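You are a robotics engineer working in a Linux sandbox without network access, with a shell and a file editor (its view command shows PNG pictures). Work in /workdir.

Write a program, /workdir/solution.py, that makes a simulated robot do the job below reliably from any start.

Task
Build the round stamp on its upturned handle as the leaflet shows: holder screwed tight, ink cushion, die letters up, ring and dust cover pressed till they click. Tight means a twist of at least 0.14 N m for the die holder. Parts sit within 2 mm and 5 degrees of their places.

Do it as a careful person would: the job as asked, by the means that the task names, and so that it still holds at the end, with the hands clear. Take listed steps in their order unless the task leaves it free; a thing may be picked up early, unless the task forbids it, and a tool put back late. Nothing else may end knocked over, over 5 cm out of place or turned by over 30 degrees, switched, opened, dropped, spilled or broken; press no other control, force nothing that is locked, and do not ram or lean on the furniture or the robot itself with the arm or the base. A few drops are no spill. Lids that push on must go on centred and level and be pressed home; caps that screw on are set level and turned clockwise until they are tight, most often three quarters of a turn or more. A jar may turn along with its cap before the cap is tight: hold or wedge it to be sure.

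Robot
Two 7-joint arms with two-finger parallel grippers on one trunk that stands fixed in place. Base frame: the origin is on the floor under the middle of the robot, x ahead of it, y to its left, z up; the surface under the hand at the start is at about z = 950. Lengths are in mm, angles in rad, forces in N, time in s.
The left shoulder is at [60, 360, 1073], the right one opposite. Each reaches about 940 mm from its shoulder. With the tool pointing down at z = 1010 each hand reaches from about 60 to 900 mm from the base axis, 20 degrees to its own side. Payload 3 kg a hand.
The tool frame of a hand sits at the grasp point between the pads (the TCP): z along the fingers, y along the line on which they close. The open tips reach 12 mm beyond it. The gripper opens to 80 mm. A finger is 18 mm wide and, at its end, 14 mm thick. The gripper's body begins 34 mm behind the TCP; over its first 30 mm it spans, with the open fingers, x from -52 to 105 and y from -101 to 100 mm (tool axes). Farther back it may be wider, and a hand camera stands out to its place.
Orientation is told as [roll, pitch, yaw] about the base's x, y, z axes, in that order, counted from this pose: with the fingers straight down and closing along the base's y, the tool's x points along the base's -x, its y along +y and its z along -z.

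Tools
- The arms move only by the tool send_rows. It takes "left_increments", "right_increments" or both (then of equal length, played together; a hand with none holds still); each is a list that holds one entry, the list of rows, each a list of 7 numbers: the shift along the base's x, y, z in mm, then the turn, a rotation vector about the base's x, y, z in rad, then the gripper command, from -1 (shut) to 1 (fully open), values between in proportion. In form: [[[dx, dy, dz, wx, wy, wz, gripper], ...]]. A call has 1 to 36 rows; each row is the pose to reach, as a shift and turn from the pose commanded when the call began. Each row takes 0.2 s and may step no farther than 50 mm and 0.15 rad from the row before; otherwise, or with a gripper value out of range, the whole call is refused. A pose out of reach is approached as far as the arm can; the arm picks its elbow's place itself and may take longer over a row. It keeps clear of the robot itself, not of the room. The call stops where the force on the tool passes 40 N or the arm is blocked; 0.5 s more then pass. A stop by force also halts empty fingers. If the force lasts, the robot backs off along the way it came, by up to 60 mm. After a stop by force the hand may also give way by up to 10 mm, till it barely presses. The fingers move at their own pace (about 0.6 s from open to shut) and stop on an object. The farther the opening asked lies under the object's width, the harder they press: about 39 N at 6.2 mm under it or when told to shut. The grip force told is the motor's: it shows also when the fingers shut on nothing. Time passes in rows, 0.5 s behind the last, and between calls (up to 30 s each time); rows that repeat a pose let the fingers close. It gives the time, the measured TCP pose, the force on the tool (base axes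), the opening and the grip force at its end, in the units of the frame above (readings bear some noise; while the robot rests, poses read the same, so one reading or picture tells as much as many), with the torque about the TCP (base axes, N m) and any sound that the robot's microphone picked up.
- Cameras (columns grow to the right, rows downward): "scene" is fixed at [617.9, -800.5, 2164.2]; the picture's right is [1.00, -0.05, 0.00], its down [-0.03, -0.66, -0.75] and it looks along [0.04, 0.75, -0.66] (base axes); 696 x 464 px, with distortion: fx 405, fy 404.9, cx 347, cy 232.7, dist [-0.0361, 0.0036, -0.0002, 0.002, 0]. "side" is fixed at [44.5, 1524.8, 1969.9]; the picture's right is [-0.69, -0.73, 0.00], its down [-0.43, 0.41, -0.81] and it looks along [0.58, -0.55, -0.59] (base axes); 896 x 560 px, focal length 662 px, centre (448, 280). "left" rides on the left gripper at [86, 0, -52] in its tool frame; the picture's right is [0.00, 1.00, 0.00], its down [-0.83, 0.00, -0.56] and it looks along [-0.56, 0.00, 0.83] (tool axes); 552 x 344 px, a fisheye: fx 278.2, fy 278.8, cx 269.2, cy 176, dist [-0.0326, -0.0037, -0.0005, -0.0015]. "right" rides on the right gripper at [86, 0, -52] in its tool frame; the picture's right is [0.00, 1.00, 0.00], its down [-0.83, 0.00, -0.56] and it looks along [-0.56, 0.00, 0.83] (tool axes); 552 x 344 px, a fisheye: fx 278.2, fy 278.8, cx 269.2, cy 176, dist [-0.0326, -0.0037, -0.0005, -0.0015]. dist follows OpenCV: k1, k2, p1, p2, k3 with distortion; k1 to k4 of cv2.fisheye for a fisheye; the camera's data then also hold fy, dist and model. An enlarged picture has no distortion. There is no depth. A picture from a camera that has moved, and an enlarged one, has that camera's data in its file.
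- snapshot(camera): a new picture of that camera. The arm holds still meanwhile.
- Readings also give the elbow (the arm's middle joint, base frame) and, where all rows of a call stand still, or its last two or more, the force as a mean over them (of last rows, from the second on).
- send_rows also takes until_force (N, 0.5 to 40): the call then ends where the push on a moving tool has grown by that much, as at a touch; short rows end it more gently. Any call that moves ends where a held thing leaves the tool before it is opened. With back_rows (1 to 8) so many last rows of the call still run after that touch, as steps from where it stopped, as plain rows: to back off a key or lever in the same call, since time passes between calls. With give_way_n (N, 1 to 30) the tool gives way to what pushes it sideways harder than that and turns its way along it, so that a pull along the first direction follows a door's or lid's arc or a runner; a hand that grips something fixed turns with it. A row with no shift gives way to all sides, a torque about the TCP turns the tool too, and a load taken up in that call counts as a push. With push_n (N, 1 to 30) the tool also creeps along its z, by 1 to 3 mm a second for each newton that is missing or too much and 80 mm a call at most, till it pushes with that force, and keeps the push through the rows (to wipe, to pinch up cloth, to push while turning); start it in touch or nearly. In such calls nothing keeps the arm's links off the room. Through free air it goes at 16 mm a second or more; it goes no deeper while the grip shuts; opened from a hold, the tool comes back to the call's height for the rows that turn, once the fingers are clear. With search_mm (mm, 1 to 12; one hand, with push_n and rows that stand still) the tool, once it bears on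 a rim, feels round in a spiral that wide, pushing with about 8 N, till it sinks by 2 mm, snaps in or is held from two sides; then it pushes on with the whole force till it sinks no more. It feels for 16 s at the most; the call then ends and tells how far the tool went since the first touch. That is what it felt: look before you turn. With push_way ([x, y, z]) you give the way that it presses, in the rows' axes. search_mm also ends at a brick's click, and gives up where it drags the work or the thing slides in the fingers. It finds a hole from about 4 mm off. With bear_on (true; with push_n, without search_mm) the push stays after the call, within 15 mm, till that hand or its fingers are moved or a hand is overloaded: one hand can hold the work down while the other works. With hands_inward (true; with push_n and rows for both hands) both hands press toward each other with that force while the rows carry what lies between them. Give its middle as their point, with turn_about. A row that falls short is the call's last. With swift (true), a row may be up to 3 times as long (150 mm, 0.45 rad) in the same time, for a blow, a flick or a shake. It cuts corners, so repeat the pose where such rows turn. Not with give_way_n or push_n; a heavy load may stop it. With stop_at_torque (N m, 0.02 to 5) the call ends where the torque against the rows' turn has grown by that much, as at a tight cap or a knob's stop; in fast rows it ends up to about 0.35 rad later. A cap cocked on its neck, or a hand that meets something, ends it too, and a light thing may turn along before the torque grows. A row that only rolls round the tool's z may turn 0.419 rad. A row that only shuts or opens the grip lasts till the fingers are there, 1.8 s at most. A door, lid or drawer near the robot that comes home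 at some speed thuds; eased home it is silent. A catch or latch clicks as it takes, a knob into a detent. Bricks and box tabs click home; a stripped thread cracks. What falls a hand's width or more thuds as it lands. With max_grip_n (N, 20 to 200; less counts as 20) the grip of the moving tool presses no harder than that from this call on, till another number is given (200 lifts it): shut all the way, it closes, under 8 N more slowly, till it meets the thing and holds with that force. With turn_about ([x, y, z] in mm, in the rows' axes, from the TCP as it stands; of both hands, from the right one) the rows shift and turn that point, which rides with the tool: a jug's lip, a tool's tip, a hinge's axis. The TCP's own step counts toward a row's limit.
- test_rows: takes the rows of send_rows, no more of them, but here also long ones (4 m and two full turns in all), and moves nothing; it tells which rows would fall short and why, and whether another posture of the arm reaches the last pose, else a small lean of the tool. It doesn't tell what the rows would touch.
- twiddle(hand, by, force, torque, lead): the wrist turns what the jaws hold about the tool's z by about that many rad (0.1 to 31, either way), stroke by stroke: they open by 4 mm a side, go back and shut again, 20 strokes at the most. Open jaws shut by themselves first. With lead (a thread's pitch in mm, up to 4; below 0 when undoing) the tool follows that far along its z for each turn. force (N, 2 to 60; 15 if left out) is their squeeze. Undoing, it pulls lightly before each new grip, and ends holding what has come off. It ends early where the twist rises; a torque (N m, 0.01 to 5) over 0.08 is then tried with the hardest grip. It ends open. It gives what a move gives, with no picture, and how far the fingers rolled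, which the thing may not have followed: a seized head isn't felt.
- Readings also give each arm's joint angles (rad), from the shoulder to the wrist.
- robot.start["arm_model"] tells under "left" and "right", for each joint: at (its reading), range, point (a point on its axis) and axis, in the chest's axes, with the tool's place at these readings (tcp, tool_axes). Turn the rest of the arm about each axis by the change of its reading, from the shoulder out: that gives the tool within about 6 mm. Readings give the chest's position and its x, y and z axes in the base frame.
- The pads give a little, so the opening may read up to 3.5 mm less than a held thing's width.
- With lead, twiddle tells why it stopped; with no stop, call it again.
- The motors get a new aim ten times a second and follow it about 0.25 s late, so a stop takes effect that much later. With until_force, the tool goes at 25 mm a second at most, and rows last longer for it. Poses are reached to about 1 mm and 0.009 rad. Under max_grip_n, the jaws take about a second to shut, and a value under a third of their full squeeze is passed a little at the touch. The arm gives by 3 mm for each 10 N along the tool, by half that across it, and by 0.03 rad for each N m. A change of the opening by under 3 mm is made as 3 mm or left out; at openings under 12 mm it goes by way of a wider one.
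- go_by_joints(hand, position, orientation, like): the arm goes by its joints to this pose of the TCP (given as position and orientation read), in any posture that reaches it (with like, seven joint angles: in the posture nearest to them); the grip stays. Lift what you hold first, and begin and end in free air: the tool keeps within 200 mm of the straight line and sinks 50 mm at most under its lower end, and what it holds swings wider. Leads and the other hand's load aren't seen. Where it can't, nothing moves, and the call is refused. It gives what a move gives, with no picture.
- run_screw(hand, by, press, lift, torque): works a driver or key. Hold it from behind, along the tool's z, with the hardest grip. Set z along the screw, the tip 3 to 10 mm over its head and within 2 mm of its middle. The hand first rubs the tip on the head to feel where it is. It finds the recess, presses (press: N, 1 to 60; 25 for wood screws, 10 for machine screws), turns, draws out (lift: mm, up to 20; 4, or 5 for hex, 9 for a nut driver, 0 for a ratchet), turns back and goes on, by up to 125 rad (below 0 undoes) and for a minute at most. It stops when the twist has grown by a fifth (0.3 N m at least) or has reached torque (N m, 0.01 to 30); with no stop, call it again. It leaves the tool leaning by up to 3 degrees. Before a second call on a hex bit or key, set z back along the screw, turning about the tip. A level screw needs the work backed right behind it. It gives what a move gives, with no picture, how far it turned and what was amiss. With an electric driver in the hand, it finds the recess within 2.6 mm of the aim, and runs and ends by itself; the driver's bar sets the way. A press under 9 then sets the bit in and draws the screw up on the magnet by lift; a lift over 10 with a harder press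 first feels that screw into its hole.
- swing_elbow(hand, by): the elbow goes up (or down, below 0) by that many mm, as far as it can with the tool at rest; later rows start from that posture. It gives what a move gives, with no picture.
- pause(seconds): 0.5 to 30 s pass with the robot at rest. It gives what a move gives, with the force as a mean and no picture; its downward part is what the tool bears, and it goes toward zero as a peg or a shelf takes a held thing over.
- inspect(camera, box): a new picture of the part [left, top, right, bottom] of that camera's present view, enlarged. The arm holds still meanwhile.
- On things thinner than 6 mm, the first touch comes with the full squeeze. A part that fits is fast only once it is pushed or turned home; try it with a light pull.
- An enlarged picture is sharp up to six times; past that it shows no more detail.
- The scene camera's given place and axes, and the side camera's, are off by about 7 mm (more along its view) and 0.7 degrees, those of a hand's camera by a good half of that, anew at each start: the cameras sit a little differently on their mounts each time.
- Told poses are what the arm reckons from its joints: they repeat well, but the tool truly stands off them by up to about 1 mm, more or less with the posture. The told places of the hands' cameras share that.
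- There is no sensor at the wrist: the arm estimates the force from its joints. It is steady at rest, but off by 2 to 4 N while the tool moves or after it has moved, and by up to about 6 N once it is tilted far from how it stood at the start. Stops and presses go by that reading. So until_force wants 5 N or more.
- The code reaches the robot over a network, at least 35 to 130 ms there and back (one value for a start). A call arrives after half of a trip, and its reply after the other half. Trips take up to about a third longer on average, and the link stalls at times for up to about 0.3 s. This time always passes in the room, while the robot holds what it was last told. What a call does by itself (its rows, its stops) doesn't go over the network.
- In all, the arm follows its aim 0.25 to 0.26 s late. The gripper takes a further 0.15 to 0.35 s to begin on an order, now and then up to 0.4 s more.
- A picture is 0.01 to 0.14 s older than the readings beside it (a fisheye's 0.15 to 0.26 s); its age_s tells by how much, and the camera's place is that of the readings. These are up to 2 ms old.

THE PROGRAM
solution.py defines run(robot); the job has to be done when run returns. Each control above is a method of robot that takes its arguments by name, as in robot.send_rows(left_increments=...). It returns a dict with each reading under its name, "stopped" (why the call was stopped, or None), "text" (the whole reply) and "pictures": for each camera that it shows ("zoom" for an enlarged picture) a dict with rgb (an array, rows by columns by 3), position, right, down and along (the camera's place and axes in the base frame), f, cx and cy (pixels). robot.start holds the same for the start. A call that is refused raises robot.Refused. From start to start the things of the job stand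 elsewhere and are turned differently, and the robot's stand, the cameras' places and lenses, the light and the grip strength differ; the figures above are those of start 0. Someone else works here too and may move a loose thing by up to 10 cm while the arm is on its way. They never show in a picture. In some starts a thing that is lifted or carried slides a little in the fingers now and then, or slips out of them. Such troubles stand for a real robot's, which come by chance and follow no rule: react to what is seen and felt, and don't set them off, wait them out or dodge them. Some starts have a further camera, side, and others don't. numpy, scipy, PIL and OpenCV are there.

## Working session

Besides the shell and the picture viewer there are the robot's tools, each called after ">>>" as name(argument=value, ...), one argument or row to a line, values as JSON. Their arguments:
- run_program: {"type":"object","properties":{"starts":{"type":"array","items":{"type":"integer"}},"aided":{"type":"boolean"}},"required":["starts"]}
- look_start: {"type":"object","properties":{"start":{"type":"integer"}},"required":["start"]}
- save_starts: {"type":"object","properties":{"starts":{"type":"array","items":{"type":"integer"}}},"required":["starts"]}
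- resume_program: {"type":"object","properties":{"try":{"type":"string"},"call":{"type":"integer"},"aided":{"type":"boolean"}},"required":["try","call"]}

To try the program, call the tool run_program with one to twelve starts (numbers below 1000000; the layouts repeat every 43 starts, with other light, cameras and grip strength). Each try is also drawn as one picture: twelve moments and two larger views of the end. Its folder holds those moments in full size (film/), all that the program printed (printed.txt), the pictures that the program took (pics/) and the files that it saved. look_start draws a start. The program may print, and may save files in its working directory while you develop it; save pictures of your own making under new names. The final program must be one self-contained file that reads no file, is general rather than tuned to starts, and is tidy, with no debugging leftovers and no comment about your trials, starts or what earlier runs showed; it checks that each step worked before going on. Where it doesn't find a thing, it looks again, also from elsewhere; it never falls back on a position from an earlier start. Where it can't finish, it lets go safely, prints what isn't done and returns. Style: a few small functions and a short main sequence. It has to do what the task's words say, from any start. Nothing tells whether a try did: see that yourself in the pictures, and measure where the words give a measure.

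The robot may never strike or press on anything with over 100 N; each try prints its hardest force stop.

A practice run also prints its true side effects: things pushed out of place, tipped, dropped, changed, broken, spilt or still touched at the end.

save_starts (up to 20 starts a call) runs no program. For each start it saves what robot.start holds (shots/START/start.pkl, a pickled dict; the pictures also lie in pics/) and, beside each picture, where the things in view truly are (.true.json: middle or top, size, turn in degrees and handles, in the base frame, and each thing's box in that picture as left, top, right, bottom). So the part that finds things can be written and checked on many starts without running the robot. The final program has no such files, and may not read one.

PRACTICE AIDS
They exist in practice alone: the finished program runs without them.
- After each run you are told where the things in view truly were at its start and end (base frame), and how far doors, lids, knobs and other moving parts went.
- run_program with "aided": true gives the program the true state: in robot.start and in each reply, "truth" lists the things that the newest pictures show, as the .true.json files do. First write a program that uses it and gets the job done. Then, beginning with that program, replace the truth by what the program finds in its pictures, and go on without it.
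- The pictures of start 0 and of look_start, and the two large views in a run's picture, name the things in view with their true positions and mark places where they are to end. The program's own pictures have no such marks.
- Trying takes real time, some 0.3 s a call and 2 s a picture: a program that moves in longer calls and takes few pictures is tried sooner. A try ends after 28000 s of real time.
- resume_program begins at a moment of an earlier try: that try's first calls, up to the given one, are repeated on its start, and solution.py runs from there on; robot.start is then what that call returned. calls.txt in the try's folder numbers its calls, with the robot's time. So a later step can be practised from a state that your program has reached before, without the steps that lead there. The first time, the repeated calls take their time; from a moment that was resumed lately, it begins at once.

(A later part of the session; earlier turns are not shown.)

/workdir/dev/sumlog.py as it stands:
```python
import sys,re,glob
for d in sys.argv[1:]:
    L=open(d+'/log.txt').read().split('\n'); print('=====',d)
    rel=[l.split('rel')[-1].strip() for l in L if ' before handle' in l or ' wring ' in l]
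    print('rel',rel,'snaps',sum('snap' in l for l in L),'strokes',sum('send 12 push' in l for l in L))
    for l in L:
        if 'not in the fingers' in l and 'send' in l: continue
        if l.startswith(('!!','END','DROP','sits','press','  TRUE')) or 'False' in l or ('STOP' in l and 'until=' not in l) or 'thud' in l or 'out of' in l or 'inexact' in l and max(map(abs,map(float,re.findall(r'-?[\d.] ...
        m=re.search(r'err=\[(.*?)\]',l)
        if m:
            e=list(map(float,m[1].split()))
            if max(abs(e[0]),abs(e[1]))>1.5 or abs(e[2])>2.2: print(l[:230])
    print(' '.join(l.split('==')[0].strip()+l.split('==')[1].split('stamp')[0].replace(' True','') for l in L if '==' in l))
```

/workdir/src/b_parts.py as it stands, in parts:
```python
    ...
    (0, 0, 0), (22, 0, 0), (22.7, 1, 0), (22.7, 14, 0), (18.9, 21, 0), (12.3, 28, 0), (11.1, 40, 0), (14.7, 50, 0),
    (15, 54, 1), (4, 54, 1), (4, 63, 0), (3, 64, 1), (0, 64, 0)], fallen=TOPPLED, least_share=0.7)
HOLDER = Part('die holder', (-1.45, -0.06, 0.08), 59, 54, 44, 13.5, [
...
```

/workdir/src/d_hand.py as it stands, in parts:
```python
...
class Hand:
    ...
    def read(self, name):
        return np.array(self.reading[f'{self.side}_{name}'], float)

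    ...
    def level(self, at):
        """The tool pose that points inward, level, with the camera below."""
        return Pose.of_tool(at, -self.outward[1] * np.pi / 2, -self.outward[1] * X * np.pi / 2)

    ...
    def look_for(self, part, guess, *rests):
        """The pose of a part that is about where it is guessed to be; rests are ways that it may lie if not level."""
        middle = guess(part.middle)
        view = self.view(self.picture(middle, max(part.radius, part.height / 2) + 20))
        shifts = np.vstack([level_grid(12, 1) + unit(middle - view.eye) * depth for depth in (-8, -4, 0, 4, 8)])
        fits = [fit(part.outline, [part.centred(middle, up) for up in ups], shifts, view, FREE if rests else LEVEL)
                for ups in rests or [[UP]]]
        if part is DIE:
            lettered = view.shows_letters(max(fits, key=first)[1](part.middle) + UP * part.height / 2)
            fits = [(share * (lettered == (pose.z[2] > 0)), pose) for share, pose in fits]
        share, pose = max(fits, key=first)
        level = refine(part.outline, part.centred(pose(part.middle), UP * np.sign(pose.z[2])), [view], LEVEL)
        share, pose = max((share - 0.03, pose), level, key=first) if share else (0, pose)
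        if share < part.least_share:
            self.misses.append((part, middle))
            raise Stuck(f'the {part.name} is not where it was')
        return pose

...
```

>>> run_program(
  starts=[5,16,21,28,29,30,31,32],
  aided=true,
)

```text
start 5: the program ran to its end; ended at 806 s after 449 calls; force stops 0; side effects: none; picture: runs/040_start5/film.png
truly, at the start (base frame, mm): stamp handle middle [574.0, 124.0, 982.0], turned -115.0 degrees; ink cushion middle [580.0, -56.0, 973.0], turned -95.0 degrees; rubber die middle [573.0, -135.0, 974.0], turned -95.0 degrees; die holder middle [615.0, 33.0, 971.0], turned 94.0 degrees; retaining ring middle [708.0, 38.0, 964.0], turned 32.0 degrees; dust cover middle [709.0, -107.0, 966.0], turned -43.0 degrees; invoice book middle [478.0, 250.0, 954.0], turned -90.0 degrees; round stamp leaflet middle [675.0, 487.0, 1083.0], turned -87.0 degrees; order book middle [478.0, 450.0, 954.0], turned -90.0 degrees; tape dispenser roll middle [790.0, -274.0, 1022.0], turned to 0.0 degrees (shut 0.0, open 360.0); ink pad middle [470.0, -180.0, 957.0], turned -90.0 degrees; tape dispenser middle [745.0, -271.0, 989.0], turned -94.0 degrees; stamp parts board middle [620.0, -59.0, 960.0], turned -95.0 degrees; pagado stamp middle [458.0, 50.0, 980.0], turned -90.0 degrees; copia fiel stamp middle [458.0, -50.0, 980.0], turned -90.0 degrees; pink counter display middle [904.0, -261.0, 1092.0], turned -90.0 degrees
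truly, at the end (base frame, mm): stamp handle middle [315.0, -174.0, 982.0], turned -36.0 degrees; ink cushion middle [315.0, -174.0, 1021.0], turned -102.0 degrees; rubber die middle [314.0, -174.0, 1028.0], turned -102.0 degrees; die holder middle [315.0, -174.0, 1016.0], turned 35.0 degrees; retaining ring middle [315.0, -174.0, 1024.0], turned 56.0 degrees; dust cover middle [315.0, -174.0, 1029.0], turned -111.0 degrees; order book middle [478.0, 450.0, 954.0], turned -90.0 degrees; invoice book middle [478.0, 250.0, 954.0], turned -90.0 degrees; ink pad middle [470.0, -180.0, 957.0], turned -90.0 degrees
truly, parts that move: tape dispenser roll turns from 0 (shut) to 360 (open) degrees: 0 at the start, 0 to 0 on the way, 0 at the end
95 the handle is not in the fingers; looking again
175 the handle is not where it was; looking again
266 the right hand was stopped: stopped in row 10 (right hand): the held thing left the tool; the commanded pose is now the measured one; looking again
269 the handle is not in the fingers; looking again

start 16: the program ran to its end; ended at 614 s after 354 calls; force stops 0; side effects: none; picture: runs/040_start16/film.png
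truly, at the start (base frame, mm): stamp handle middle [619.0, 296.0, 982.0], turned -118.0 degrees; ink cushion middle [570.0, 52.0, 973.0], turned -89.0 degrees; rubber die middle [572.0, -28.0, 974.0], turned -89.0 degrees; die holder middle [526.0, 161.0, 971.0], turned 74.0 degrees; retaining ring middle [677.0, 55.0, 966.0], turned 12.0 degrees; dust cover middle [703.0, -32.0, 966.0], turned 147.0 degrees; tape dispenser roll middle [790.0, -174.0, 1022.0], turned to 0.0 degrees (shut 0.0, open 360.0); tape dispenser middle [746.0, -171.0, 989.0], turned -94.0 degrees; ink pad middle [470.0, -80.0, 957.0], turned -90.0 degrees; stamp parts board middle [610.0, 53.0, 960.0], turned -89.0 degrees; invoice book middle [478.0, 350.0, 954.0], turned -90.0 degrees; pink counter display middle [904.0, -161.0, 1092.0], turned -90.0 degrees; copia fiel stamp middle [458.0, 50.0, 980.0], turned -90.0 degrees; pagado stamp middle [458.0, 150.0, 980.0], turned -90.0 degrees; round stamp leaflet middle [669.0, 570.0, 1083.0], turned -91.0 degrees; ballpoint pen middle [935.0, -35.0, 1048.0], turned -139.0 degrees
truly, at the end (base frame, mm): stamp handle middle [324.0, -66.0, 982.0], turned 30.0 degrees; ink cushion middle [324.0, -66.0, 1021.0], turned -94.0 degrees; rubber die middle [324.0, -67.0, 1028.0], turned -70.0 degrees; die holder middle [324.0, -66.0, 1016.0], turned 42.0 degrees; retaining ring middle [324.0, -66.0, 1024.0], turned 17.0 degrees; dust cover middle [324.0, -66.0, 1029.0], turned -72.0 degrees; invoice book middle [478.0, 350.0, 954.0], turned -90.0 degrees; order book middle [478.0, 550.0, 954.0], turned -90.0 degrees; pagado stamp middle [458.0, 150.0, 980.0], turned -90.0 degrees
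truly, parts that move: tape dispenser roll turns from 0 (shut) to 360 (open) degrees: 0 at the start, 0 to 0 on the way, 0 at the end
492 the fingers did not get a proper hold of the dust cover; looking again

start 21: the program ran to its end; ended at 526 s after 313 calls; force stops 1, the hardest at 41 N; side effects: none; picture: runs/040_start21/film.png
truly, at the start (base frame, mm): stamp handle middle [621.0, 43.0, 982.0], turned -82.0 degrees; ink cushion middle [580.0, -154.0, 973.0], turned -87.0 degrees; rubber die middle [584.0, -234.0, 974.0], turned -87.0 degrees; die holder middle [523.0, -24.0, 968.0], turned -49.0 degrees; retaining ring middle [707.0, -39.0, 963.0], turned -28.0 degrees; dust cover middle [664.0, -195.0, 968.0], turned -87.0 degrees; round stamp leaflet middle [696.0, 383.0, 1083.0], turned -90.0 degrees; ink pad middle [470.0, -280.0, 957.0], turned -90.0 degrees; stamp parts board middle [620.0, -152.0, 960.0], turned -87.0 degrees; tape dispenser roll middle [790.0, -374.0, 1022.0], turned to 0.0 degrees (shut 0.0, open 360.0); tape dispenser middle [746.0, -370.0, 989.0], turned -94.0 degrees; copia fiel stamp middle [458.0, -150.0, 980.0], turned -90.0 degrees; order book middle [478.0, 350.0, 954.0], turned -90.0 degrees; invoice book middle [478.0, 150.0, 954.0], turned -90.0 degrees; red jar lid middle [915.0, 134.0, 1124.0], turned -90.0 degrees; highlighter middle [887.0, 124.0, 1051.0], turned 19.0 degrees
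truly, at the end (base frame, mm): stamp handle middle [325.0, -66.0, 982.0], turned 168.0 degrees; ink cushion middle [325.0, -67.0, 1021.0], turned -97.0 degrees; rubber die middle [325.0, -66.0, 1028.0], turned -66.0 degrees; die holder middle [325.0, -66.0, 1016.0], turned -143.0 degrees; retaining ring middle [325.0, -66.0, 1024.0], turned 36.0 degrees; dust cover middle [325.0, -66.0, 1029.0], turned -82.0 degrees; order book middle [478.0, 350.0, 954.0], turned -90.0 degrees; ink pad middle [470.0, -280.0, 957.0], turned -90.0 degrees; bank card middle [475.0, 550.0, 951.0], turned -98.0 degrees; copia fiel stamp middle [458.0, -150.0, 980.0], turned -90.0 degrees
truly, parts that move: tape dispenser roll turns from 0 (shut) to 360 (open) degrees: 0 at the start, 0 to 0 on the way, 0 at the end

start 28: the program ran to its end; ended at 623 s after 359 calls; force stops 0; side effects: none; picture: runs/040_start28/film.png
truly, at the start (base frame, mm): stamp handle middle [588.0, 71.0, 982.0], turned -89.0 degrees; ink cushion middle [570.0, -155.0, 973.0], turned -91.0 degrees; rubber die middle [569.0, -235.0, 974.0], turned -91.0 degrees; die holder middle [539.0, -59.0, 971.0], turned 79.0 degrees; retaining ring middle [698.0, -118.0, 966.0], turned -172.0 degrees; dust cover middle [688.0, -28.0, 964.0], turned 27.0 degrees; invoice book middle [478.0, 150.0, 954.0], turned -90.0 degrees; tape dispenser roll middle [790.0, -374.0, 1022.0], turned to 0.0 degrees (shut 0.0, open 360.0); ink pad middle [470.0, -280.0, 957.0], turned -90.0 degrees; tape dispenser middle [745.0, -371.0, 989.0], turned -94.0 degrees; round stamp leaflet middle [682.0, 343.0, 1083.0], turned -91.0 degrees; stamp parts board middle [610.0, -155.0, 960.0], turned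 -91.0 degrees; pagado stamp middle [458.0, -50.0, 980.0], turned -90.0 degrees; copia fiel stamp middle [458.0, -150.0, 980.0], turned -90.0 degrees; pink counter display middle [904.0, -361.0, 1092.0], turned -90.0 degrees; order book middle [478.0, 350.0, 954.0], turned -90.0 degrees
truly, at the end (base frame, mm): stamp handle middle [333.0, -35.0, 982.0], turned -16.0 degrees; ink cushion middle [333.0, -35.0, 1021.0], turned -114.0 degrees; rubber die middle [333.0, -35.0, 1028.0], turned -159.0 degrees; die holder middle [333.0, -35.0, 1016.0], turned -160.0 degrees; retaining ring middle [333.0, -35.0, 1024.0], turned 134.0 degrees; dust cover middle [333.0, -35.0, 1029.0], turned 49.0 degrees; order book middle [478.0, 350.0, 954.0], turned -90.0 degrees; ink pad middle [470.0, -280.0, 957.0], turned -90.0 degrees; bank card middle [475.0, 550.0, 951.0], turned -98.0 degrees; copia fiel stamp middle [458.0, -150.0, 980.0], turned -90.0 degrees
truly, parts that move: tape dispenser roll turns from 0 (shut) to 360 (open) degrees: 0 at the start, 0 to 0 on the way, 0 at the end
409 the rubber die is not in the fingers; looking again

start 29: the program ran to its end; ended at 504 s after 294 calls; force stops 0; side effects: none; picture: runs/040_start29/film.png
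truly, at the start (base frame, mm): stamp handle middle [663.0, 236.0, 982.0], turned -90.0 degrees; ink cushion middle [691.0, 28.0, 973.0], turned -94.0 degrees; rubber die middle [686.0, -52.0, 974.0], turned -94.0 degrees; die holder middle [696.0, 108.0, 971.0], turned -94.0 degrees; retaining ring middle [790.0, 107.0, 966.0], turned 99.0 degrees; dust cover middle [800.0, -92.0, 965.0], turned -48.0 degrees; invoice book middle [578.0, 300.0, 954.0], turned -90.0 degrees; copia fiel stamp middle [558.0, 0.0, 980.0], turned -90.0 degrees; ink pad middle [570.0, -130.0, 957.0], turned -90.0 degrees; order book middle [578.0, 500.0, 954.0], turned -90.0 degrees; pagado stamp middle [558.0, 100.0, 980.0], turned -90.0 degrees; round stamp leaflet middle [787.0, 540.0, 1083.0], turned -97.0 degrees; stamp parts board middle [731.0, 26.0, 960.0], turned -94.0 degrees; bank card middle [575.0, 700.0, 951.0], turned -98.0 degrees
truly, at the end (base frame, mm): stamp handle middle [419.0, -67.0, 982.0], turned -109.0 degrees; ink cushion middle [419.0, -66.0, 1021.0], turned -86.0 degrees; rubber die middle [419.0, -67.0, 1028.0], turned -124.0 degrees; die holder middle [419.0, -67.0, 1016.0], turned -83.0 degrees; retaining ring middle [419.0, -67.0, 1024.0], turned 107.0 degrees; dust cover middle [419.0, -67.0, 1029.0], turned -112.0 degrees; order book middle [578.0, 500.0, 954.0], turned -90.0 degrees; invoice book middle [578.0, 300.0, 954.0], turned -90.0 degrees
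truly, parts that move: tape dispenser roll turns from 0 (shut) to 360 (open) degrees: 0 at the start, 0 to 0 on the way, 0 at the end

start 30: the program ran to its end; ended at 542 s after 319 calls; force stops 1, the hardest at 40 N; side effects: none; picture: runs/040_start30/film.png
truly, at the start (base frame, mm): stamp handle middle [600.0, 164.0, 982.0], turned -97.0 degrees; ink cushion middle [584.0, -20.0, 973.0], turned -96.0 degrees; rubber die middle [575.0, -100.0, 974.0], turned -96.0 degrees; die holder middle [710.0, -156.0, 968.0], turned 79.0 degrees; retaining ring middle [714.0, 72.0, 964.0], turned -170.0 degrees; dust cover middle [691.0, -33.0, 968.0], turned -110.0 degrees; copia fiel stamp middle [458.0, -50.0, 980.0], turned -90.0 degrees; ink pad middle [470.0, -180.0, 957.0], turned -90.0 degrees; invoice book middle [478.0, 250.0, 954.0], turned -90.0 degrees; round stamp leaflet middle [678.0, 434.0, 1083.0], turned -78.0 degrees; pagado stamp middle [458.0, 50.0, 980.0], turned -90.0 degrees; stamp parts board middle [624.0, -24.0, 960.0], turned -96.0 degrees; order book middle [478.0, 450.0, 954.0], turned -90.0 degrees; red jar lid middle [915.0, 234.0, 1124.0], turned -90.0 degrees; highlighter middle [887.0, 224.0, 1051.0], turned 19.0 degrees; highlighter middle [885.0, 235.0, 1012.0], turned 178.0 degrees
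truly, at the end (base frame, mm): stamp handle middle [327.0, -32.0, 982.0], turned 71.0 degrees; ink cushion middle [327.0, -33.0, 1021.0], turned -104.0 degrees; rubber die middle [327.0, -32.0, 1028.0], turned -103.0 degrees; die holder middle [327.0, -32.0, 1016.0], turned -61.0 degrees; retaining ring middle [327.0, -32.0, 1024.0], turned -121.0 degrees; dust cover middle [327.0, -32.0, 1029.0], turned -72.0 degrees; order book middle [478.0, 450.0, 954.0], turned -90.0 degrees; invoice book middle [478.0, 250.0, 954.0], turned -90.0 degrees; ink pad middle [470.0, -180.0, 957.0], turned -90.0 degrees; round stamp leaflet middle [678.0, 434.0, 1083.0], turned -78.0 degrees
truly, parts that move: tape dispenser roll turns from 0 (shut) to 360 (open) degrees: 0 at the start, 0 to 0 on the way, 0 at the end

start 31: the program ran to its end; ended at 506 s after 291 calls; force stops 0; side effects: none; picture: runs/040_start31/film.png
truly, at the start (base frame, mm): stamp handle middle [733.0, 239.0, 982.0], turned -82.0 degrees; ink cushion middle [675.0, 50.0, 973.0], turned -90.0 degrees; rubber die middle [675.0, -30.0, 974.0], turned -90.0 degrees; die holder middle [653.0, 176.0, 970.0], turned -148.0 degrees; retaining ring middle [796.0, 103.0, 966.0], turned -40.0 degrees; dust cover middle [750.0, -14.0, 968.0], turned -23.0 degrees; invoice book middle [578.0, 350.0, 954.0], turned -90.0 degrees; ink pad middle [570.0, -80.0, 957.0], turned -90.0 degrees; pagado stamp middle [558.0, 150.0, 980.0], turned -90.0 degrees; copia fiel stamp middle [558.0, 50.0, 980.0], turned -90.0 degrees; stamp parts board middle [715.0, 50.0, 960.0], turned -90.0 degrees; order book middle [578.0, 550.0, 954.0], turned -90.0 degrees; tape dispenser middle [846.0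, -171.0, 989.0], turned -94.0 degrees; tape dispenser roll middle [890.0, -174.0, 1022.0], turned to 0.0 degrees (shut 0.0, open 360.0)
truly, at the end (base frame, mm): stamp handle middle [412.0, -68.0, 982.0], turned -122.0 degrees; ink cushion middle [412.0, -67.0, 1021.0], turned -109.0 degrees; rubber die middle [412.0, -68.0, 1028.0], turned -53.0 degrees; die holder middle [412.0, -68.0, 1016.0], turned -154.0 degrees; retaining ring middle [412.0, -68.0, 1024.0], turned -3.0 degrees; dust cover middle [412.0, -68.0, 1029.0], turned 33.0 degrees; invoice book middle [578.0, 350.0, 954.0], turned -90.0 degrees
truly, parts that move: tape dispenser roll turns from 0 (shut) to 360 (open) degrees: 0 at the start, 0 to 0 on the way, 0 at the end

start 32: the program ran to its end; ended at 518 s after 301 calls; force stops 0; side effects: none; picture: runs/040_start32/film.png
truly, at the start (base frame, mm): stamp handle middle [624.0, 258.0, 982.0], turned -85.0 degrees; ink cushion middle [590.0, 62.0, 973.0], turned -89.0 degrees; rubber die middle [592.0, -18.0, 974.0], turned -89.0 degrees; die holder middle [581.0, 161.0, 971.0], turned 77.0 degrees; retaining ring middle [682.0, 139.0, 966.0], turned 43.0 degrees; dust cover middle [697.0, -61.0, 965.0], turned -44.0 degrees; ink pad middle [470.0, -80.0, 957.0], turned -90.0 degrees; round stamp leaflet middle [660.0, 524.0, 1083.0], turned -87.0 degrees; invoice book middle [478.0, 350.0, 954.0], turned -90.0 degrees; copia fiel stamp middle [458.0, 50.0, 980.0], turned -90.0 degrees; order book middle [478.0, 550.0, 954.0], turned -90.0 degrees; stamp parts board middle [630.0, 63.0, 960.0], turned -89.0 degrees; pagado stamp middle [458.0, 150.0, 980.0], turned -90.0 degrees; tape dispenser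 roll middle [790.0, -174.0, 1022.0], turned to 0.0 degrees (shut 0.0, open 360.0); tape dispenser middle [746.0, -171.0, 989.0], turned -94.0 degrees; red jar lid middle [916.0, 334.0, 1124.0], turned -90.0 degrees
truly, at the end (base frame, mm): stamp handle middle [324.0, -69.0, 982.0], turned 60.0 degrees; ink cushion middle [324.0, -69.0, 1021.0], turned -90.0 degrees; rubber die middle [324.0, -69.0, 1028.0], turned -83.0 degrees; die holder middle [324.0, -69.0, 1016.0], turned -2.0 degrees; retaining ring middle [324.0, -69.0, 1024.0], turned -21.0 degrees; dust cover middle [324.0, -69.0, 1029.0], turned 104.0 degrees; invoice book middle [478.0, 350.0, 954.0], turned -90.0 degrees; order book middle [478.0, 550.0, 954.0], turned -90.0 degrees; pagado stamp middle [458.0, 150.0, 980.0], turned -90.0 degrees
truly, parts that move: tape dispenser roll turns from 0 (shut) to 360 (open) degrees: 0 at the start, 0 to 0 on the way, 0 at the end
```

```bash
cd /workdir; python3 dev/sumlog.py runs/040_start*
```

```text
===== runs/040_start16
rel ['12.0', '12.0'] snaps 2 strokes 6
!! the fingers did not get a proper hold of the dust cover; looking again
END rss 278 cpu 72
111.8 handle  339.1 die holder  385.6 ink cushion  431.0 rubber die  474.4 retaining ring  609.6 dust cover 
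===== runs/040_start21
rel ['49.0', '49.0', '48.0'] snaps 2 strokes 6
 306.7 l   send 4 p [ 324.1  -67.  1028.3] yaw=-0.38 F [-1.1 -0.3  0.1] Tz 0.05 w 42.6 STOP row 3 (left hand): the force on the tool passed its limit at 41 N (the readings are from after the stop); the commanded pose is n 
 306.7 l wring False handle [325.0, -68.0, 982.0] -58.0 holder [325.0, -68.0, 1016.0] -9.0 rel 49.0
END rss 270 cpu 46
106.9 handle  341.4 die holder  387.1 ink cushion  428.1 rubber die  474.6 retaining ring  521.3 dust cover 
===== runs/040_start28
rel ['217.0', '216.0'] snaps 2 strokes 7
 408.8 r   send 13 p [ 498.9 -195.  1057. ] yaw=1.83 F [-0.7  0.4 -1.3] Tz 0.11 w 0.0 STOP row 3 (right hand): the held thing left the tool; the commanded pose is now the measured one 
!! the rubber die is not in the fingers; looking again
END rss 281 cpu 75
107.2 handle  354.8 die holder  392.7 ink cushion  529.0 rubber die  573.3 retaining ring  618.9 dust cover 
===== runs/040_start29
rel ['26.0', '26.0'] snaps 2 strokes 6
END rss 274 cpu 46
104.0 handle  313.9 die holder  359.6 ink cushion  397.5 rubber die  447.9 retaining ring  499.5 dust cover 
===== runs/040_start30
rel ['229.0', '229.0'] snaps 2 strokes 8
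 487.8 l   send 10 push_=30 p [ 327.5  -32.4 1042.9] yaw=-1.79 F [0.6 0.9 1.4] Tz -0.11 w 38.1 STOP row 5 (left hand): the force on the tool passed its limit at 40 N (the readings are from after the stop); the commanded pose is n 
END rss 276 cpu 49
105.9 handle  363.4 die holder  400.7 ink cushion  440.8 rubber die  488.9 retaining ring  537.2 dust cover 
===== runs/040_start31
rel ['328.0', '328.0'] snaps 2 strokes 6
END rss 269 cpu 47
105.6 handle  322.0 die holder  364.6 ink cushion  404.1 rubber die  454.1 retaining ring  501.5 dust cover 
===== runs/040_start32
rel ['298.0', '298.0'] snaps 2 strokes 6
  83.0 l #19 look handle share [0.81] at=[624.44 259.69 949.38] d=[-2.39  0.52 -0.5 ] tilt=0.0 err=[ 0.44  1.69 -0.62] ttilt=0
END rss 268 cpu 50
110.6 handle  327.1 die holder  370.1 ink cushion  411.2 rubber die  458.6 retaining ring  513.8 dust cover 
===== runs/040_start5
rel ['72.0', '72.0'] snaps 2 strokes 6
  95.0 l   send 11 p [ 316.4  -52.7 1039.9] yaw=-1.83 F [0.5 0.2 1. ] Tz 0.09 w 0.0 STOP row 10 (left hand): the held thing left the tool; the commanded pose is now the measured one 
!! the handle is not in the fingers; looking again
!! the handle is not where it was; looking again
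 266.5 r   send 21 p [ 367.4  -14.8 1075.1] yaw=2.42 F [ 0.2 -1.8 -3. ] Tz -0.23 w 22.4 STOP row 10 (right hand): the held thing left the tool; the commanded pose is now the measured one 
!! the right hand was stopped: stopped in row 10 (right hand): the held thing left the tool; the commanded pose is now the measured one; looking again
!! the handle is not in the fingers; looking again
END rss 281 cpu 176
398.0 handle  619.2 die holder  665.9 ink cushion  704.6 rubber die  752.4 retaining ring  802.0 dust cover 
```

```bash
cd /workdir; sed -n 1,45p runs/040_start5/log.txt | cut -c1-210; echo ----; grep -B7 -A12 "proper hold" runs/040_start16/log.txt | cut -c1-210; echo ---; grep -B4 -A8 "limit at 40" runs/040_start30/log.txt | cut -c1-170
```

```text
  46.7 survey handle=[575. 125. 953.]/1 holder=[615.  33. 959.]/2 cushion=[581. -54. 970.]/7 die=[ 573. -133.  972.]/14 ring=[707.  38. 958.]/16 cover=[ 706. -106.  958.]/17
  82.0 l #19 look handle share [0.81] at=[574.   124.17 950.02] d=[-0.96 -1.03 -2.66] tilt=0.0 err=[-0.    0.17  0.02] ttilt=0
  87.1 l   send 14 until=6 p [ 573.5  124.4 1004.5] yaw=-1.57 F [1.3 0.2 0.1] Tz 0.12 w 46.0  
  91.4 l grip handle [ 574.   124.1 1005.6] lean [ 0.   -0.01] yaw=-1.57 w 28.3 F [0.8 0.8 0. ] j [0.26 0.12 0.18] 
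  95.0 l   send 11 p [ 316.4  -52.7 1039.9] yaw=-1.83 F [0.5 0.2 1. ] Tz 0.09 w 0.0 STOP row 10 (left hand): the held thing left the tool; the commanded pose is now the measured one 
!! the handle is not in the fingers; looking again
  97.0 l   back from [ 317.1  -52.8 1039.4]
 140.3 survey handle=[328. -25. 978.]/99 holder=[615.  33. 959.]/1 cushion=[581. -55. 970.]/8 die=[ 573. -134.  972.]/14 ring=[707.  38. 958.]/16 cover=[ 706. -107.  957.]/16
 175.4 r #36 look handle share [0.47 0.69 0.71] the handle is not where it was
!! the handle is not where it was; looking again
 177.8 r   back from [ 319.6  -25.3 1040.4]
 220.0 survey handle=[328. -25. 977.]/99 holder=[615.  33. 959.]/1 cushion=[581. -55. 970.]/6 die=[ 574. -134.  972.]/10 ring=[708.  38. 958.]/15 cover=[ 706. -106.  958.]/17
 254.6 r #53 look handle share [0.44 0.72 0.74] at=[324.88 -27.43 976.1 ] d=[-2.5  -2.78 -3.14] tilt=102.7 err=[-0.33  0.3   0.08] ttilt=102
 259.7 r   send 14 until=6 p [317.2 -27.7 977.7] yaw=3.11 F [-1.1  0.8  1.5] Tz 0.1 w 61.0  
 262.9 r grip handle [316.2 -27.1 978.7] lean [-0.04 -0.22] yaw=3.11 w 44.8 F [-1.3  1.3  1.5] j [ 0.68 -0.3   0.3 ] 
 266.5 r   send 21 p [ 367.4  -14.8 1075.1] yaw=2.42 F [ 0.2 -1.8 -3. ] Tz -0.23 w 22.4 STOP row 10 (right hand): the held thing left the tool; the commanded pose is now the measured one 
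!! the right hand was stopped: stopped in row 10 (right hand): the held thing left the tool; the commanded pose is now the measured one; looking again
 269.1 r   send 10 p [ 333.9   88.8 1011.2] yaw=1.87 F [-0.4 -1.2 -2.9] Tz -0.18 w 0.0 STOP is not in the fingers 
!! the handle is not in the fingers; looking again
 271.1 r   back from [ 333.9   88.7 1011.3]
 315.2 survey handle=[461.  -1. 977.]/99 holder=[615.  33. 960.]/1 cushion=[581. -55. 970.]/9 die=[ 574. -133.  972.]/13 ring=[708.  37. 958.]/16 cover=[ 706. -106.  958.]/17
 350.5 r #70 look handle share [0.49 0.77 0.76] at=[458.03  -2.55 976.01] d=[-2.69 -1.61 -3.18] tilt=102.7 err=[-0.35  0.59 -0.04] ttilt=101
 355.2 r   send 14 until=6 p [450.5  -0.2 985.6] yaw=2.91 F [0.7 0.1 0.6] Tz -0.02 w 61.0 STOP row 12  
 356.7 r   send 5 until=7 p [449.2  -0.3 980.1] yaw=2.91 F [-0.1  0.1  3.3] Tz 0.08 w 60.8  
 360.4 r grip handle [449.   -0.6 980. ] lean [-0.05 -0.21] yaw=2.91 w 44.6 F [-0.4  1.4  2. ] j [0.51 0.02 0.27] 
 366.3 r #71 hold handle share [0.94] off=[  8.43   0.31 -49.08] z=[-1.  0. -0.] w=44.6 err=[-0.25 -0.46  0.74] ttilt=1 
 374.0 l   send 13 until=6 p [ 430.     5.7 1186.8] yaw=-3.14 F [1.1 0.7 0.2] Tz 0.24 w 46.0  
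 377.1 l grip handle [ 429.9    5.4 1186.8] lean [-0. -0.] yaw=-3.14 w 27.4 F [ 1.2  1.  -0.1] j [ 0.46 -0.17  0.28] 
 379.1 r   back from [ 430.2   -0.1 1140.1]
 388.9 l #72 hold handle share [0.71] off=[ 0.28 -1.01  0.44] z=[-0.  0. -1.] w=27.4 err=[-0.08  0.19  0.86] ttilt=2 
 393.1 l   send 19 until=6 p [ 311.  -156.8 1006. ] yaw=-1.94 F [0.6 0.3 0.9] Tz 0.15 w 27.4 STOP row 12  
 394.6 l   send 11 until=7 p [ 311.2 -157.1 1006.1] yaw=-1.94 F [ 1.5  1.5 -0.5] Tz 0.16 w 27.4 STOP row 5 ( 
 396.6 l   back from [ 311.2 -157.1 1006.1]
 398.0 l #73 look handle share [0.81] at=[ 310.73 -156.73  949.79] d=[ 0.27 -0.29 -1.07] tilt=0.0 err=[-0.27  0.27 -0.21] ttilt=0
 398.0 == handle True stamp [ 310.73 -156.73  949.79]
 407.8 l #74 look die holder share [0.86] at=[614.9   32.18 959.1 ] d=[-0.47 -1.04 -0.62] tilt=0.0 err=[-0.1  -0.82  0.35] ttilt=0
 412.7 l   send 13 until=6 p [615.1  32.2 985.4] yaw=-1.58 F [ 0.9 -0.2 -1.1] Tz 0.35 w 60.4  
 415.8 l grip die holder [615.   31.9 985.5] lean [0. 0.] yaw=-1.57 w 43.1 F [0.7 0.7 0.9] j [0.39 0.38 0.16] 
 420.6 l #75 hold die holder share [0.87] off=[0.38 0.04 0.28] z=[ 0. -0. -1.] w=42.8 err=[-0.08 -0.62 -0.23] ttilt=0 
 420.6 l #76 look handle share [0.9] at=[ 310.19 -156.76  949.68] d=[-0.53 -0.03 -0.11] tilt=0.0 err=[-0.81  0.24 -0.32] ttilt=0
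 428.5 l   send 17 until=6 p [ 309.9 -157.4 1035.7] yaw=-1.94 F [1.2 0.7 0.2] Tz 0.26 w 42.8 STOP row 16  
 430.0 l   send 5 until=7 p [ 310.1 -157.3 1035.7] yaw=-1.94 F [0.6 2.5 6.5] Tz 0.23 w 42.8  
 430.0 l lower True (59, array([ 0.08, -0.06, 59.44]))
 430.0 l before handle [310.0, -157.0, 982.0] 5.0 holder [310.0, -157.0, 1021.0] 77.0 rel 72.0
 434.3 l   send 18 push_=15 p [ 310.6 -157.8 1035.2] yaw=-3.50 F [ 2.4  2.3 13.6] Tz 0.14 w 42.8  
----
 467.2 r   send 20 until=6 p [ 323.6  -66.3 1044.5] yaw=1.66 F [-2.6 -0.1  2. ] Tz 0.1 w 37.5 STOP row 18  
 468.6 r   send 6 until=7 p [ 323.7  -66.2 1044.5] yaw=1.66 F [-2.6  0.   1.8] Tz 0.07 w 37.5 STOP row 4 ( 
 471.2 r   send 10 push_=30 p [ 324.4  -65.5 1042.9] yaw=1.66 F [-5.6 -4.  30.1] Tz 0.05 w 37.5  ['heard: snap']
 473.2 r   back from [ 323.9  -66.  1043.1]
 474.4 == retaining ring True stamp [323.47 -66.36 950.08]
 479.3 r #48 look dust cover share [0.63] at=[699.72 -30.81 958.16] d=[-3.71  1.05 -3.14] tilt=17.5 err=[-0.6   1.26  0.65] ttilt=17
 484.8 r   send 14 until=6 p [703.5 -28.8 980.2] yaw=-0.50 F [-1.   1.1  1.6] Tz 0.28 w 69.5  
 491.7 r grip dust cover [703.5 -29.4 980.2] lean [-0.15  0.04] yaw=-0.50 w 69.9 F [-1.4  0.2 -0.5] j [0.36 0.74 0.21] the fingers did not get a proper hold of the dust cover
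!! the fingers did not get a proper hold of the dust cover; looking again
 493.7 r   back from [703.5 -29.4 980.2]
 540.0 survey ring=[ 328.  -66. 1021.]/2 cover=[759. -84. 956.]/5
 566.6 r #65 look dust cover share [0.72 0.67 0.72] at=[754.64 -85.08 950.16] d=[-3.25 -0.7  -6.18] tilt=0.0 err=[-0.36  0.92  0.06] ttilt=0
 572.1 r   send 14 until=6 p [754.8 -85.  971.3] yaw=-1.05 F [-1.3  0.7  1.4] Tz 0.15 w 69.9  
 575.3 r grip dust cover [754.8 -84.8 970.4] lean [0. 0.] yaw=-1.04 w 52.7 F [-1.4  0.1  1.8] j [0.04 0.81 0.52] 
 583.5 r #66 hold dust cover share [0.66] off=[-0.75  0.06  0.06] z=[-0.  0. -1.] w=52.7 err=[-0.31 -0.07  0.55] ttilt=1 
 583.5 r #67 look retaining ring share [0.84] at=[ 323.45  -66.09 1016.73] d=[-5.   -0.53  0.53] tilt=0.0 err=[-0.55 -0.09  0.13] ttilt=0
 590.0 r   send 21 until=6 p [ 323.9  -67.4 1041.9] yaw=1.66 F [-2.1 -0.7  2.5] Tz 0.18 w 52.7 STOP row 20  
 591.4 r   send 4 until=7 p [ 324.   -67.3 1041.7] yaw=1.66 F [-2.6 -1.5  6.9] Tz 0.18 w 52.7  
 591.4 r lower True (71.5, array([ 0.39, -0.48, 70.81]))
 594.3 r   back from [ 323.3  -66.8 1040.7]
 596.9 r #68 look dust cover share [0.71] at=[ 323.18  -66.44 1021.47] d=[-0.66  0.12  0.94] tilt=0.0 err=[0.18 0.56 0.37] ttilt=0
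---
 476.9 l   back from [ 326.5  -31.6 1036. ]
 479.4 l #50 look retaining ring share [0.87] at=[ 326.74  -31.34 1017.2 ] d=[0.22 0.51 0.97] tilt=0.0 err=[ 0.74  0.66 -0.4 ] ttilt=0
 485.0 l   send 20 until=6 p [ 326.4  -31.5 1044.2] yaw=-1.79 F [ 1.1 -0.4 -0.4] Tz 0.09 w 38.1 STOP row 18  
 486.3 l   send 5 until=7 p [ 326.8  -31.8 1044.2] yaw=-1.79 F [1.2 0.4 0.3] Tz 0.06 w 38.1 STOP row 4 ( 
 487.8 l   send 10 push_=30 p [ 327.5  -32.4 1042.9] yaw=-1.79 F [0.6 0.9 1.4] Tz -0.11 w 38.1 STOP row 5 (left hand): the force on the tool passed its limit at 40 N (the
 487.8 l   back from [ 327.5  -32.4 1042.9]
 488.9 == retaining ring True stamp [326.74 -31.34 950.03]
 498.7 r #51 look dust cover share [0.69] at=[690.75 -33.   959.45] d=[-2.17  0.56  1.58] tilt=0.0 err=[-0.25  0.    0.35] ttilt=0
 503.8 r   send 14 until=6 p [691.6 -32.7 980. ] yaw=1.05 F [0.6 0.1 1.4] Tz 0.17 w 70.0  
 507.1 r grip dust cover [690.8 -33.5 979.4] lean [-0.01  0.  ] yaw=1.05 w 52.5 F [ 0.9 -1.   0.1] j [0.23 0.61 0.32] 
 511.6 r #52 hold dust cover share [0.61] off=[-0.67  0.01  0.48] z=[ 0.01 -0.   -1.  ] w=52.5 err=[-0.62 -0.13 -0.08] ttilt=1 
 511.6 r #53 look retaining ring share [0.83] at=[ 326.55  -32.31 1015.82] d=[-0.19 -0.97 -0.41] tilt=0.0 err=[-0.45 -0.31 -0.78] ttilt=0
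 518.2 r   send 21 until=6 p [ 326.9  -32.2 1041.9] yaw=1.71 F [2.4 0.7 2.1] Tz 0.22 w 52.5 STOP row 21  
```

```bash
cd /workdir; grep -h "look handle" runs/03[3-9]_*/log.txt runs/040_*/log.txt | grep -v "tilt=0.0" | cut -c1-200; echo; grep -h "not where" runs/0[2-4]*/log.txt | grep look\  | grep -v '!!' | cut -c1-120 | sort -k5,6 | awk '{$1="";$2="";$3="";print}' | head -50
```

```text
  77.4 l #19 look handle share [0.23] the handle is not where it was
  78.3 l #19 look handle share [0.13] the handle is not where it was
 168.5 l #36 look handle share [0.43 0.87 0.87] at=[643.34 239.95 976.16] d=[-1.65 -0.04  0.85] tilt=103.0 err=[ 0.08 -0.84 -0.06] ttilt=102
  77.8 l #19 look handle share [0.79] at=[581.74 164.58 950.03] d=[-1.25  0.04  4.66] tilt=0.7 err=[-0.12  0.21  0.02] ttilt=0
  86.9 l #19 look handle share [0.8] at=[723.1  136.36 949.36] d=[ 1.74 -0.64  4.45] tilt=0.5 err=[ 0.34  0.5  -0.64] ttilt=0
  82.0 l #19 look handle share [0.83] at=[600.19 165.73 949.72] d=[-0.02  0.8   2.9 ] tilt=0.7 err=[ 0.21  1.34 -0.28] ttilt=0
 175.4 r #36 look handle share [0.47 0.69 0.71] the handle is not where it was
 254.6 r #53 look handle share [0.44 0.72 0.74] at=[324.88 -27.43 976.1 ] d=[-2.5  -2.78 -3.14] tilt=102.7 err=[-0.33  0.3   0.08] ttilt=102
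 350.5 r #70 look handle share [0.49 0.77 0.76] at=[458.03  -2.55 976.01] d=[-2.69 -1.61 -3.18] tilt=102.7 err=[-0.35  0.59 -0.04] ttilt=101

   look die holder share [0.26] the die holder is not where it was
   look die holder share [0.41] the die holder is not where it was
   look die holder share [0.38 0.5 0.29] the die holder is not where it was
   look die holder share [0.39 0.56] the die holder is not where it was
   look die holder share [0.42 0.44] the die holder is not where it was
   look die holder share [0.43 0.51 0.43] the die holder is not where it was
   look die holder share [0.45 0.48] the die holder is not where it was
   look die holder share [0.55] the die holder is not where it was
   look die holder share [0.54] the die holder is not where it was
   look die holder share [0.55] the die holder is not where it was
   look die holder share [0.37 0.35] the die holder is not where it was
   look die holder share [0.53] the die holder is not where it was
   look die holder share [0.55] the die holder is not where it was
   look die holder share [0.58] the die holder is not where it was
   look die holder share [0.56] the die holder is not where it was
   look die holder share [0.55] the die holder is not where it was
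   look dust cover share [0.39] the dust cover is not where it was
   look dust cover share [0.13] the dust cover is not where it was
   look handle share [0.23] the handle is not where it was
   look handle share [0.12] the handle is not where it was
   look handle share [0.13] the handle is not where it was
   look handle share [0.47 0.69 0.71] the handle is not where it was
   look handle share [0.54 0.55] the handle is not where it was
   look handle share [0.4 0.57] the handle is not where it was
   look handle share [0.45 0.51] the handle is not where it was
   look handle share [0.54 0.64] the handle is not where it was
   look handle share [0.54 0.65] the handle is not where it was
   look handle share [0.47 0.55] the handle is not where it was
```

```bash
cd /workdir; python3 - <<'E'
p='src/d_hand.py'; s=open(p).read()
old="""        share, pose = max((share - 0.03, pose), level, key=first) if share else (0, pose)
"""
new="""        if 0 < share < level[0] + 0.03:
            share, pose = level
"""
assert old in s
s=s.replace(old,new)
open(p,'w').write(s)
p='src/b_parts.py'; s=open(p).read()
s=s.replace("least_share=0.7)","least_share=0.68)")
open(p,'w').write(s)
E
cat src/c_vision.py; python3 dev/build.py dev/x_log.py
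```

```text
# ---------------------------------------------------------------- fitting outlines to pictures

CAMERA = Pose(np.array([86.0, 0, -52]), np.array([[0, 1, 0], [-0.8275, 0, -0.5615], [-0.5615, 0, 0.8275]]).T)
PAD_EDGES = [((8.6, 49.5, -4.5), (8.6, 49.5, 7)), ((-8, 48.1, -5.8), (7, 48.1, -5.8)),
             ((8.6, 41, 9.7), (8.6, 48.5, 9.7)), ((-9, 41, -5.45), (-9, 47, -5.45)),
             ((8.75, 54.4, -4.5), (8.75, 54.4, 6)), ((-8.8, 40.05, -5), (-8.8, 40.05, 0.5))]
FREE = np.array([1e-3, 1e-3, 1e-3, 1, 1, 1])  # how firmly a fit keeps to its first guess: three shifts, three turns
LEVEL = np.array([1e-3, 1e-3, 1e-3, 1e7, 1e7, 1])
PINCHED = np.array([1e-3, 1e-3, 1e-3, 1e5, 1, 1e3])
MOUNTED = np.array([1e-2, 1e-2, 1e-2, 2e4, 2e4, 2e4])


def sample(image, pixels):
    flat = pixels.reshape(len(pixels), -1, 2).astype(np.float32)
    values = cv2.remap(image, flat, None, cv2.INTER_LINEAR, borderMode=cv2.BORDER_REPLICATE)
    return values.reshape(*pixels.shape[:-1], -1)


class View:
    """An enlarged picture from a hand's camera, with the poses of that camera and of the tool."""

    def __init__(self, picture, tool, mount, opening):
        self.tool, self.camera, self.opening, self.eye = tool, tool * mount, opening, tool(mount.at)
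        self.f, self.centre = picture['f'], np.array([picture['cx'], picture['cy']])
        self.lens = np.array([[self.f, 0, self.centre[0]], [0, self.f, self.centre[1]], [0, 0, 1]])
        self.log = np.log(picture['rgb'].astype(np.float32) + 20)
        self.size = np.array(self.log.shape[1::-1])
        self.fields = {}

    def project(self, points):
        seen = (points - self.eye) @ self.camera.axes
        return self.centre + self.f * seen[..., :2] / np.maximum(seen[..., 2:], 1e-3)

    def shows(self, points):
        """Which points lie in the picture and are not hidden by the hand."""
        pixels = self.project(points)
        shown = ((pixels > 2) & (pixels < self.size - 3)).all(-1)
        eye, points = self.tool.inverse()(self.eye), self.tool.inverse()(points)
        for x in (-10, 0, 10) if self.opening else ():
            share = (x - eye[0]) / (points[..., 0] - eye[0] - 1e-9)
            _, y, z = np.moveaxis(eye + share[..., None] * (points - eye), -1, 0)
            beside = abs(y) - self.opening / 2
            hand = (z < -28) | ((z < TIP + 1) & (beside > -1.5) & (beside < 16 - np.minimum(z, 0)))
            shown &= ~(hand & (share > 0) & (share < 1.03))
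        return shown

    def shows_letters(self, point):
        face = sample(self.log, self.project(point + level_grid(10, 0.5).reshape(41, 41, 3)))[..., 0]
        return np.mean(np.hypot(*np.gradient(face)) > 0.1) > 0.22

    def trace(self, outline, pose):
        """The outline's points in sight, their directions, their weights and their normals in the picture."""
        points, directions, weights = outline(pose.inverse()(self.eye))
        shown = self.shows(pose(points))
        points, directions = pose(points[shown]), directions[shown] @ pose.axes.T
        normals = unit(self.project(points + 0.1 * directions) - self.project(points))[:, ::-1] * [1, -1]
        return points, directions, weights[shown], normals

    def edge_field(self, blur):
        """The direction of the edge at each pixel, as cosine and sine of its double, faded where there is none."""
        blur = 0.8 * 1.35 ** round(np.log(max(blur / 0.8, 1)) / 0.3)
        if blur not in self.fields:
            smooth = cv2.GaussianBlur(self.log, (0, 0), blur)
            doubled = ((cv2.Sobel(smooth, -1, 1, 0) + 1j * cv2.Sobel(smooth, -1, 0, 1)) ** 2).sum(2) * (blur / 8) ** 2
            doubled /= abs(doubled) + 0.02 ** 2
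            self.fields[blur] = cv2.GaussianBlur(np.dstack([doubled.real, doubled.imag]), (0, 0), blur)
        return self.fields[blur]

    def edges_near(self, pixels, normals, reach, blur):
        """How far along each normal the best edge lies, in pixels, and how clear it is (0 to 1)."""
        steps = np.arange(-int(reach + 3 * blur), int(reach + 3 * blur) + 1)
        along = normals[:, ::-1] * [1, -1]
        grid = (pixels[:, None, None] + normals[:, None, None] * steps[:, None, None]
                + along[:, None, None] * (np.arange(-2, 3) * blur)[:, None])
        slope = blur * length(ndimage.gaussian_filter1d(sample(self.log, grid).mean(2), blur, 1, order=1))
        left, middle, right = slope[:, :-2], slope[:, 1:-1], slope[:, 2:]
        offset = steps[1:-1] + 0.5 * (right - left) / np.maximum(2 * middle - left - right, 1e-6)
        clear = (middle >= left) * (middle > right) * middle ** 2 / (middle ** 2 + 0.03 ** 2)
        best = (clear * middle ** 0.3 * np.exp(-np.minimum(abs(offset) / reach, 9) ** 2)).argmax(1)[:, None]
        return np.take_along_axis(offset, best, 1)[:, 0], np.take_along_axis(clear, best, 1)[:, 0]


def edge_match(outline, pose, view, shifts, grain):
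    """How well the picture's edges follow the outline (up to 1), for each shift of the pose."""
    points, _, weights, normals = view.trace(outline, pose)
    if len(points) < 20:
        return np.zeros(len(shifts))
    some = np.linspace(0, len(points) - 1, 110 if len(shifts) < 5000 else 50).astype(int)
    doubled = (normals[some] @ [1, 1j]) ** 2 * weights[some] / weights[some].sum()
    field = view.edge_field(0.4 * grain * view.f / ((points.mean(0) - view.eye) @ view.camera.z))
    rays, steps = (np.float32(view.lens @ view.camera.axes.T @ v.T) for v in (points[some] - view.eye, shifts))
    u, v, depth = rays[:, :, None] + steps[:, None]
    seen = cv2.remap(field, u / depth, v / depth, cv2.INTER_LINEAR)
    return np.float32(doubled.real) @ seen[..., 0] + np.float32(doubled.imag) @ seen[..., 1]


def refine(outline, pose, views, stiffness, reaches=(2.5, 2, 1.5, 1.2, 1, 0.8, 0.6, 0.5)):
    """Moves a pose till its outline lies on the pictures' edges. Gives the share of the outline found and the pose."""
    start = pose
    for reach in reaches:
        rows, errors, weights, found, total = [], [], [], 0, 0
        for view in views:
            points, directions, weight, normals = view.trace(outline, pose)
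            if len(points) < 20:
                continue
            across, pixels = unit(np.cross(points - view.eye, directions)), view.project(points)
            scale = ((view.project(points + across) - pixels) * normals).sum(1)
            per_mm = np.median(abs(scale))
            span = max(reach * per_mm, 1.2)
            offset, clear = view.edges_near(pixels, normals, span, max(0.9, 0.16 * per_mm))
            agree = clear * np.exp(-np.minimum(abs(offset) / span, 9) ** 2)
            rows.append(np.hstack([across, np.cross(points - pose.at, across)]))
            errors.append(np.where(agree > 1e-6, offset / scale, 0))
            weights.append(weight * agree * min(per_mm / 3, 1) ** 2)
            found, total = found + weight @ agree, total + weight.sum()
        if not rows:
            return 0.0, pose
        rows, errors, weights = np.vstack(rows), np.concatenate(errors), np.concatenate(weights)
        drift = np.r_[pose.at - start.at, turn_vector(pose.axes @ start.axes.T)]
        step = np.linalg.solve((rows.T * weights) @ rows + np.diag(stiffness),
                               (rows.T * weights) @ errors - stiffness * drift)
        pose = Pose(pose.at + step[:3], turn(step[3:]) @ pose.axes)
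    return found / total, pose


def best_matches(outline, guesses, shifts, views, grain):
    """Each guess at the shift where the pictures' edges follow it best, with that match; the best come first."""
    matches = [np.mean([edge_match(outline, guess, view, shifts, grain) for view in views], 0) for guess in guesses]
    return sorted(((match.max(), guess + shifts[match.argmax()]) for match, guess in zip(matches, guesses)),
                  key=first, reverse=True)


def fit(outline, guesses, shifts, view, stiffness):
    """Tries each guess at each shift and refines the best. Gives the share of the outline found and the pose."""
    starts = best_matches(outline, guesses, shifts, [view], 1)[:3]
    return max((refine(outline, start, [view], stiffness) for _, start in starts), key=first)


def pad_outline(_eye):
    """The straight edges of the two open fingers, in the frame of a camera that sits as it should."""
    ends = CAMERA.inverse()(np.vstack([PAD_EDGES, np.multiply(PAD_EDGES, [1, -1, 1])]))
    lines = [np.linspace(a, b, int(2 * length(b - a))) for a, b in ends]
    points = np.vstack(lines)
    return points, np.vstack([unit(np.gradient(line, axis=0)) for line in lines]), np.ones(len(points))


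def camera_mount(picture):
    """How the camera truly sits on its hand, from an enlarged picture of the open fingers."""
    view = View(picture, ORIGIN, CAMERA, 0)
    shifts = np.vstack([level_grid(12, 0.85) + UP * depth for depth in np.arange(-20, 20.1, 1.25)]) @ CAMERA.axes.T
    _, guess = best_matches(pad_outline, [CAMERA], shifts, [view], 1)[0]
    share, seen = refine(pad_outline, guess, [view], MOUNTED, (1, 0.8, 0.6, 0.5, 0.4, 0.4))
    return share, CAMERA * seen.inverse() * CAMERA


1201 lines
```

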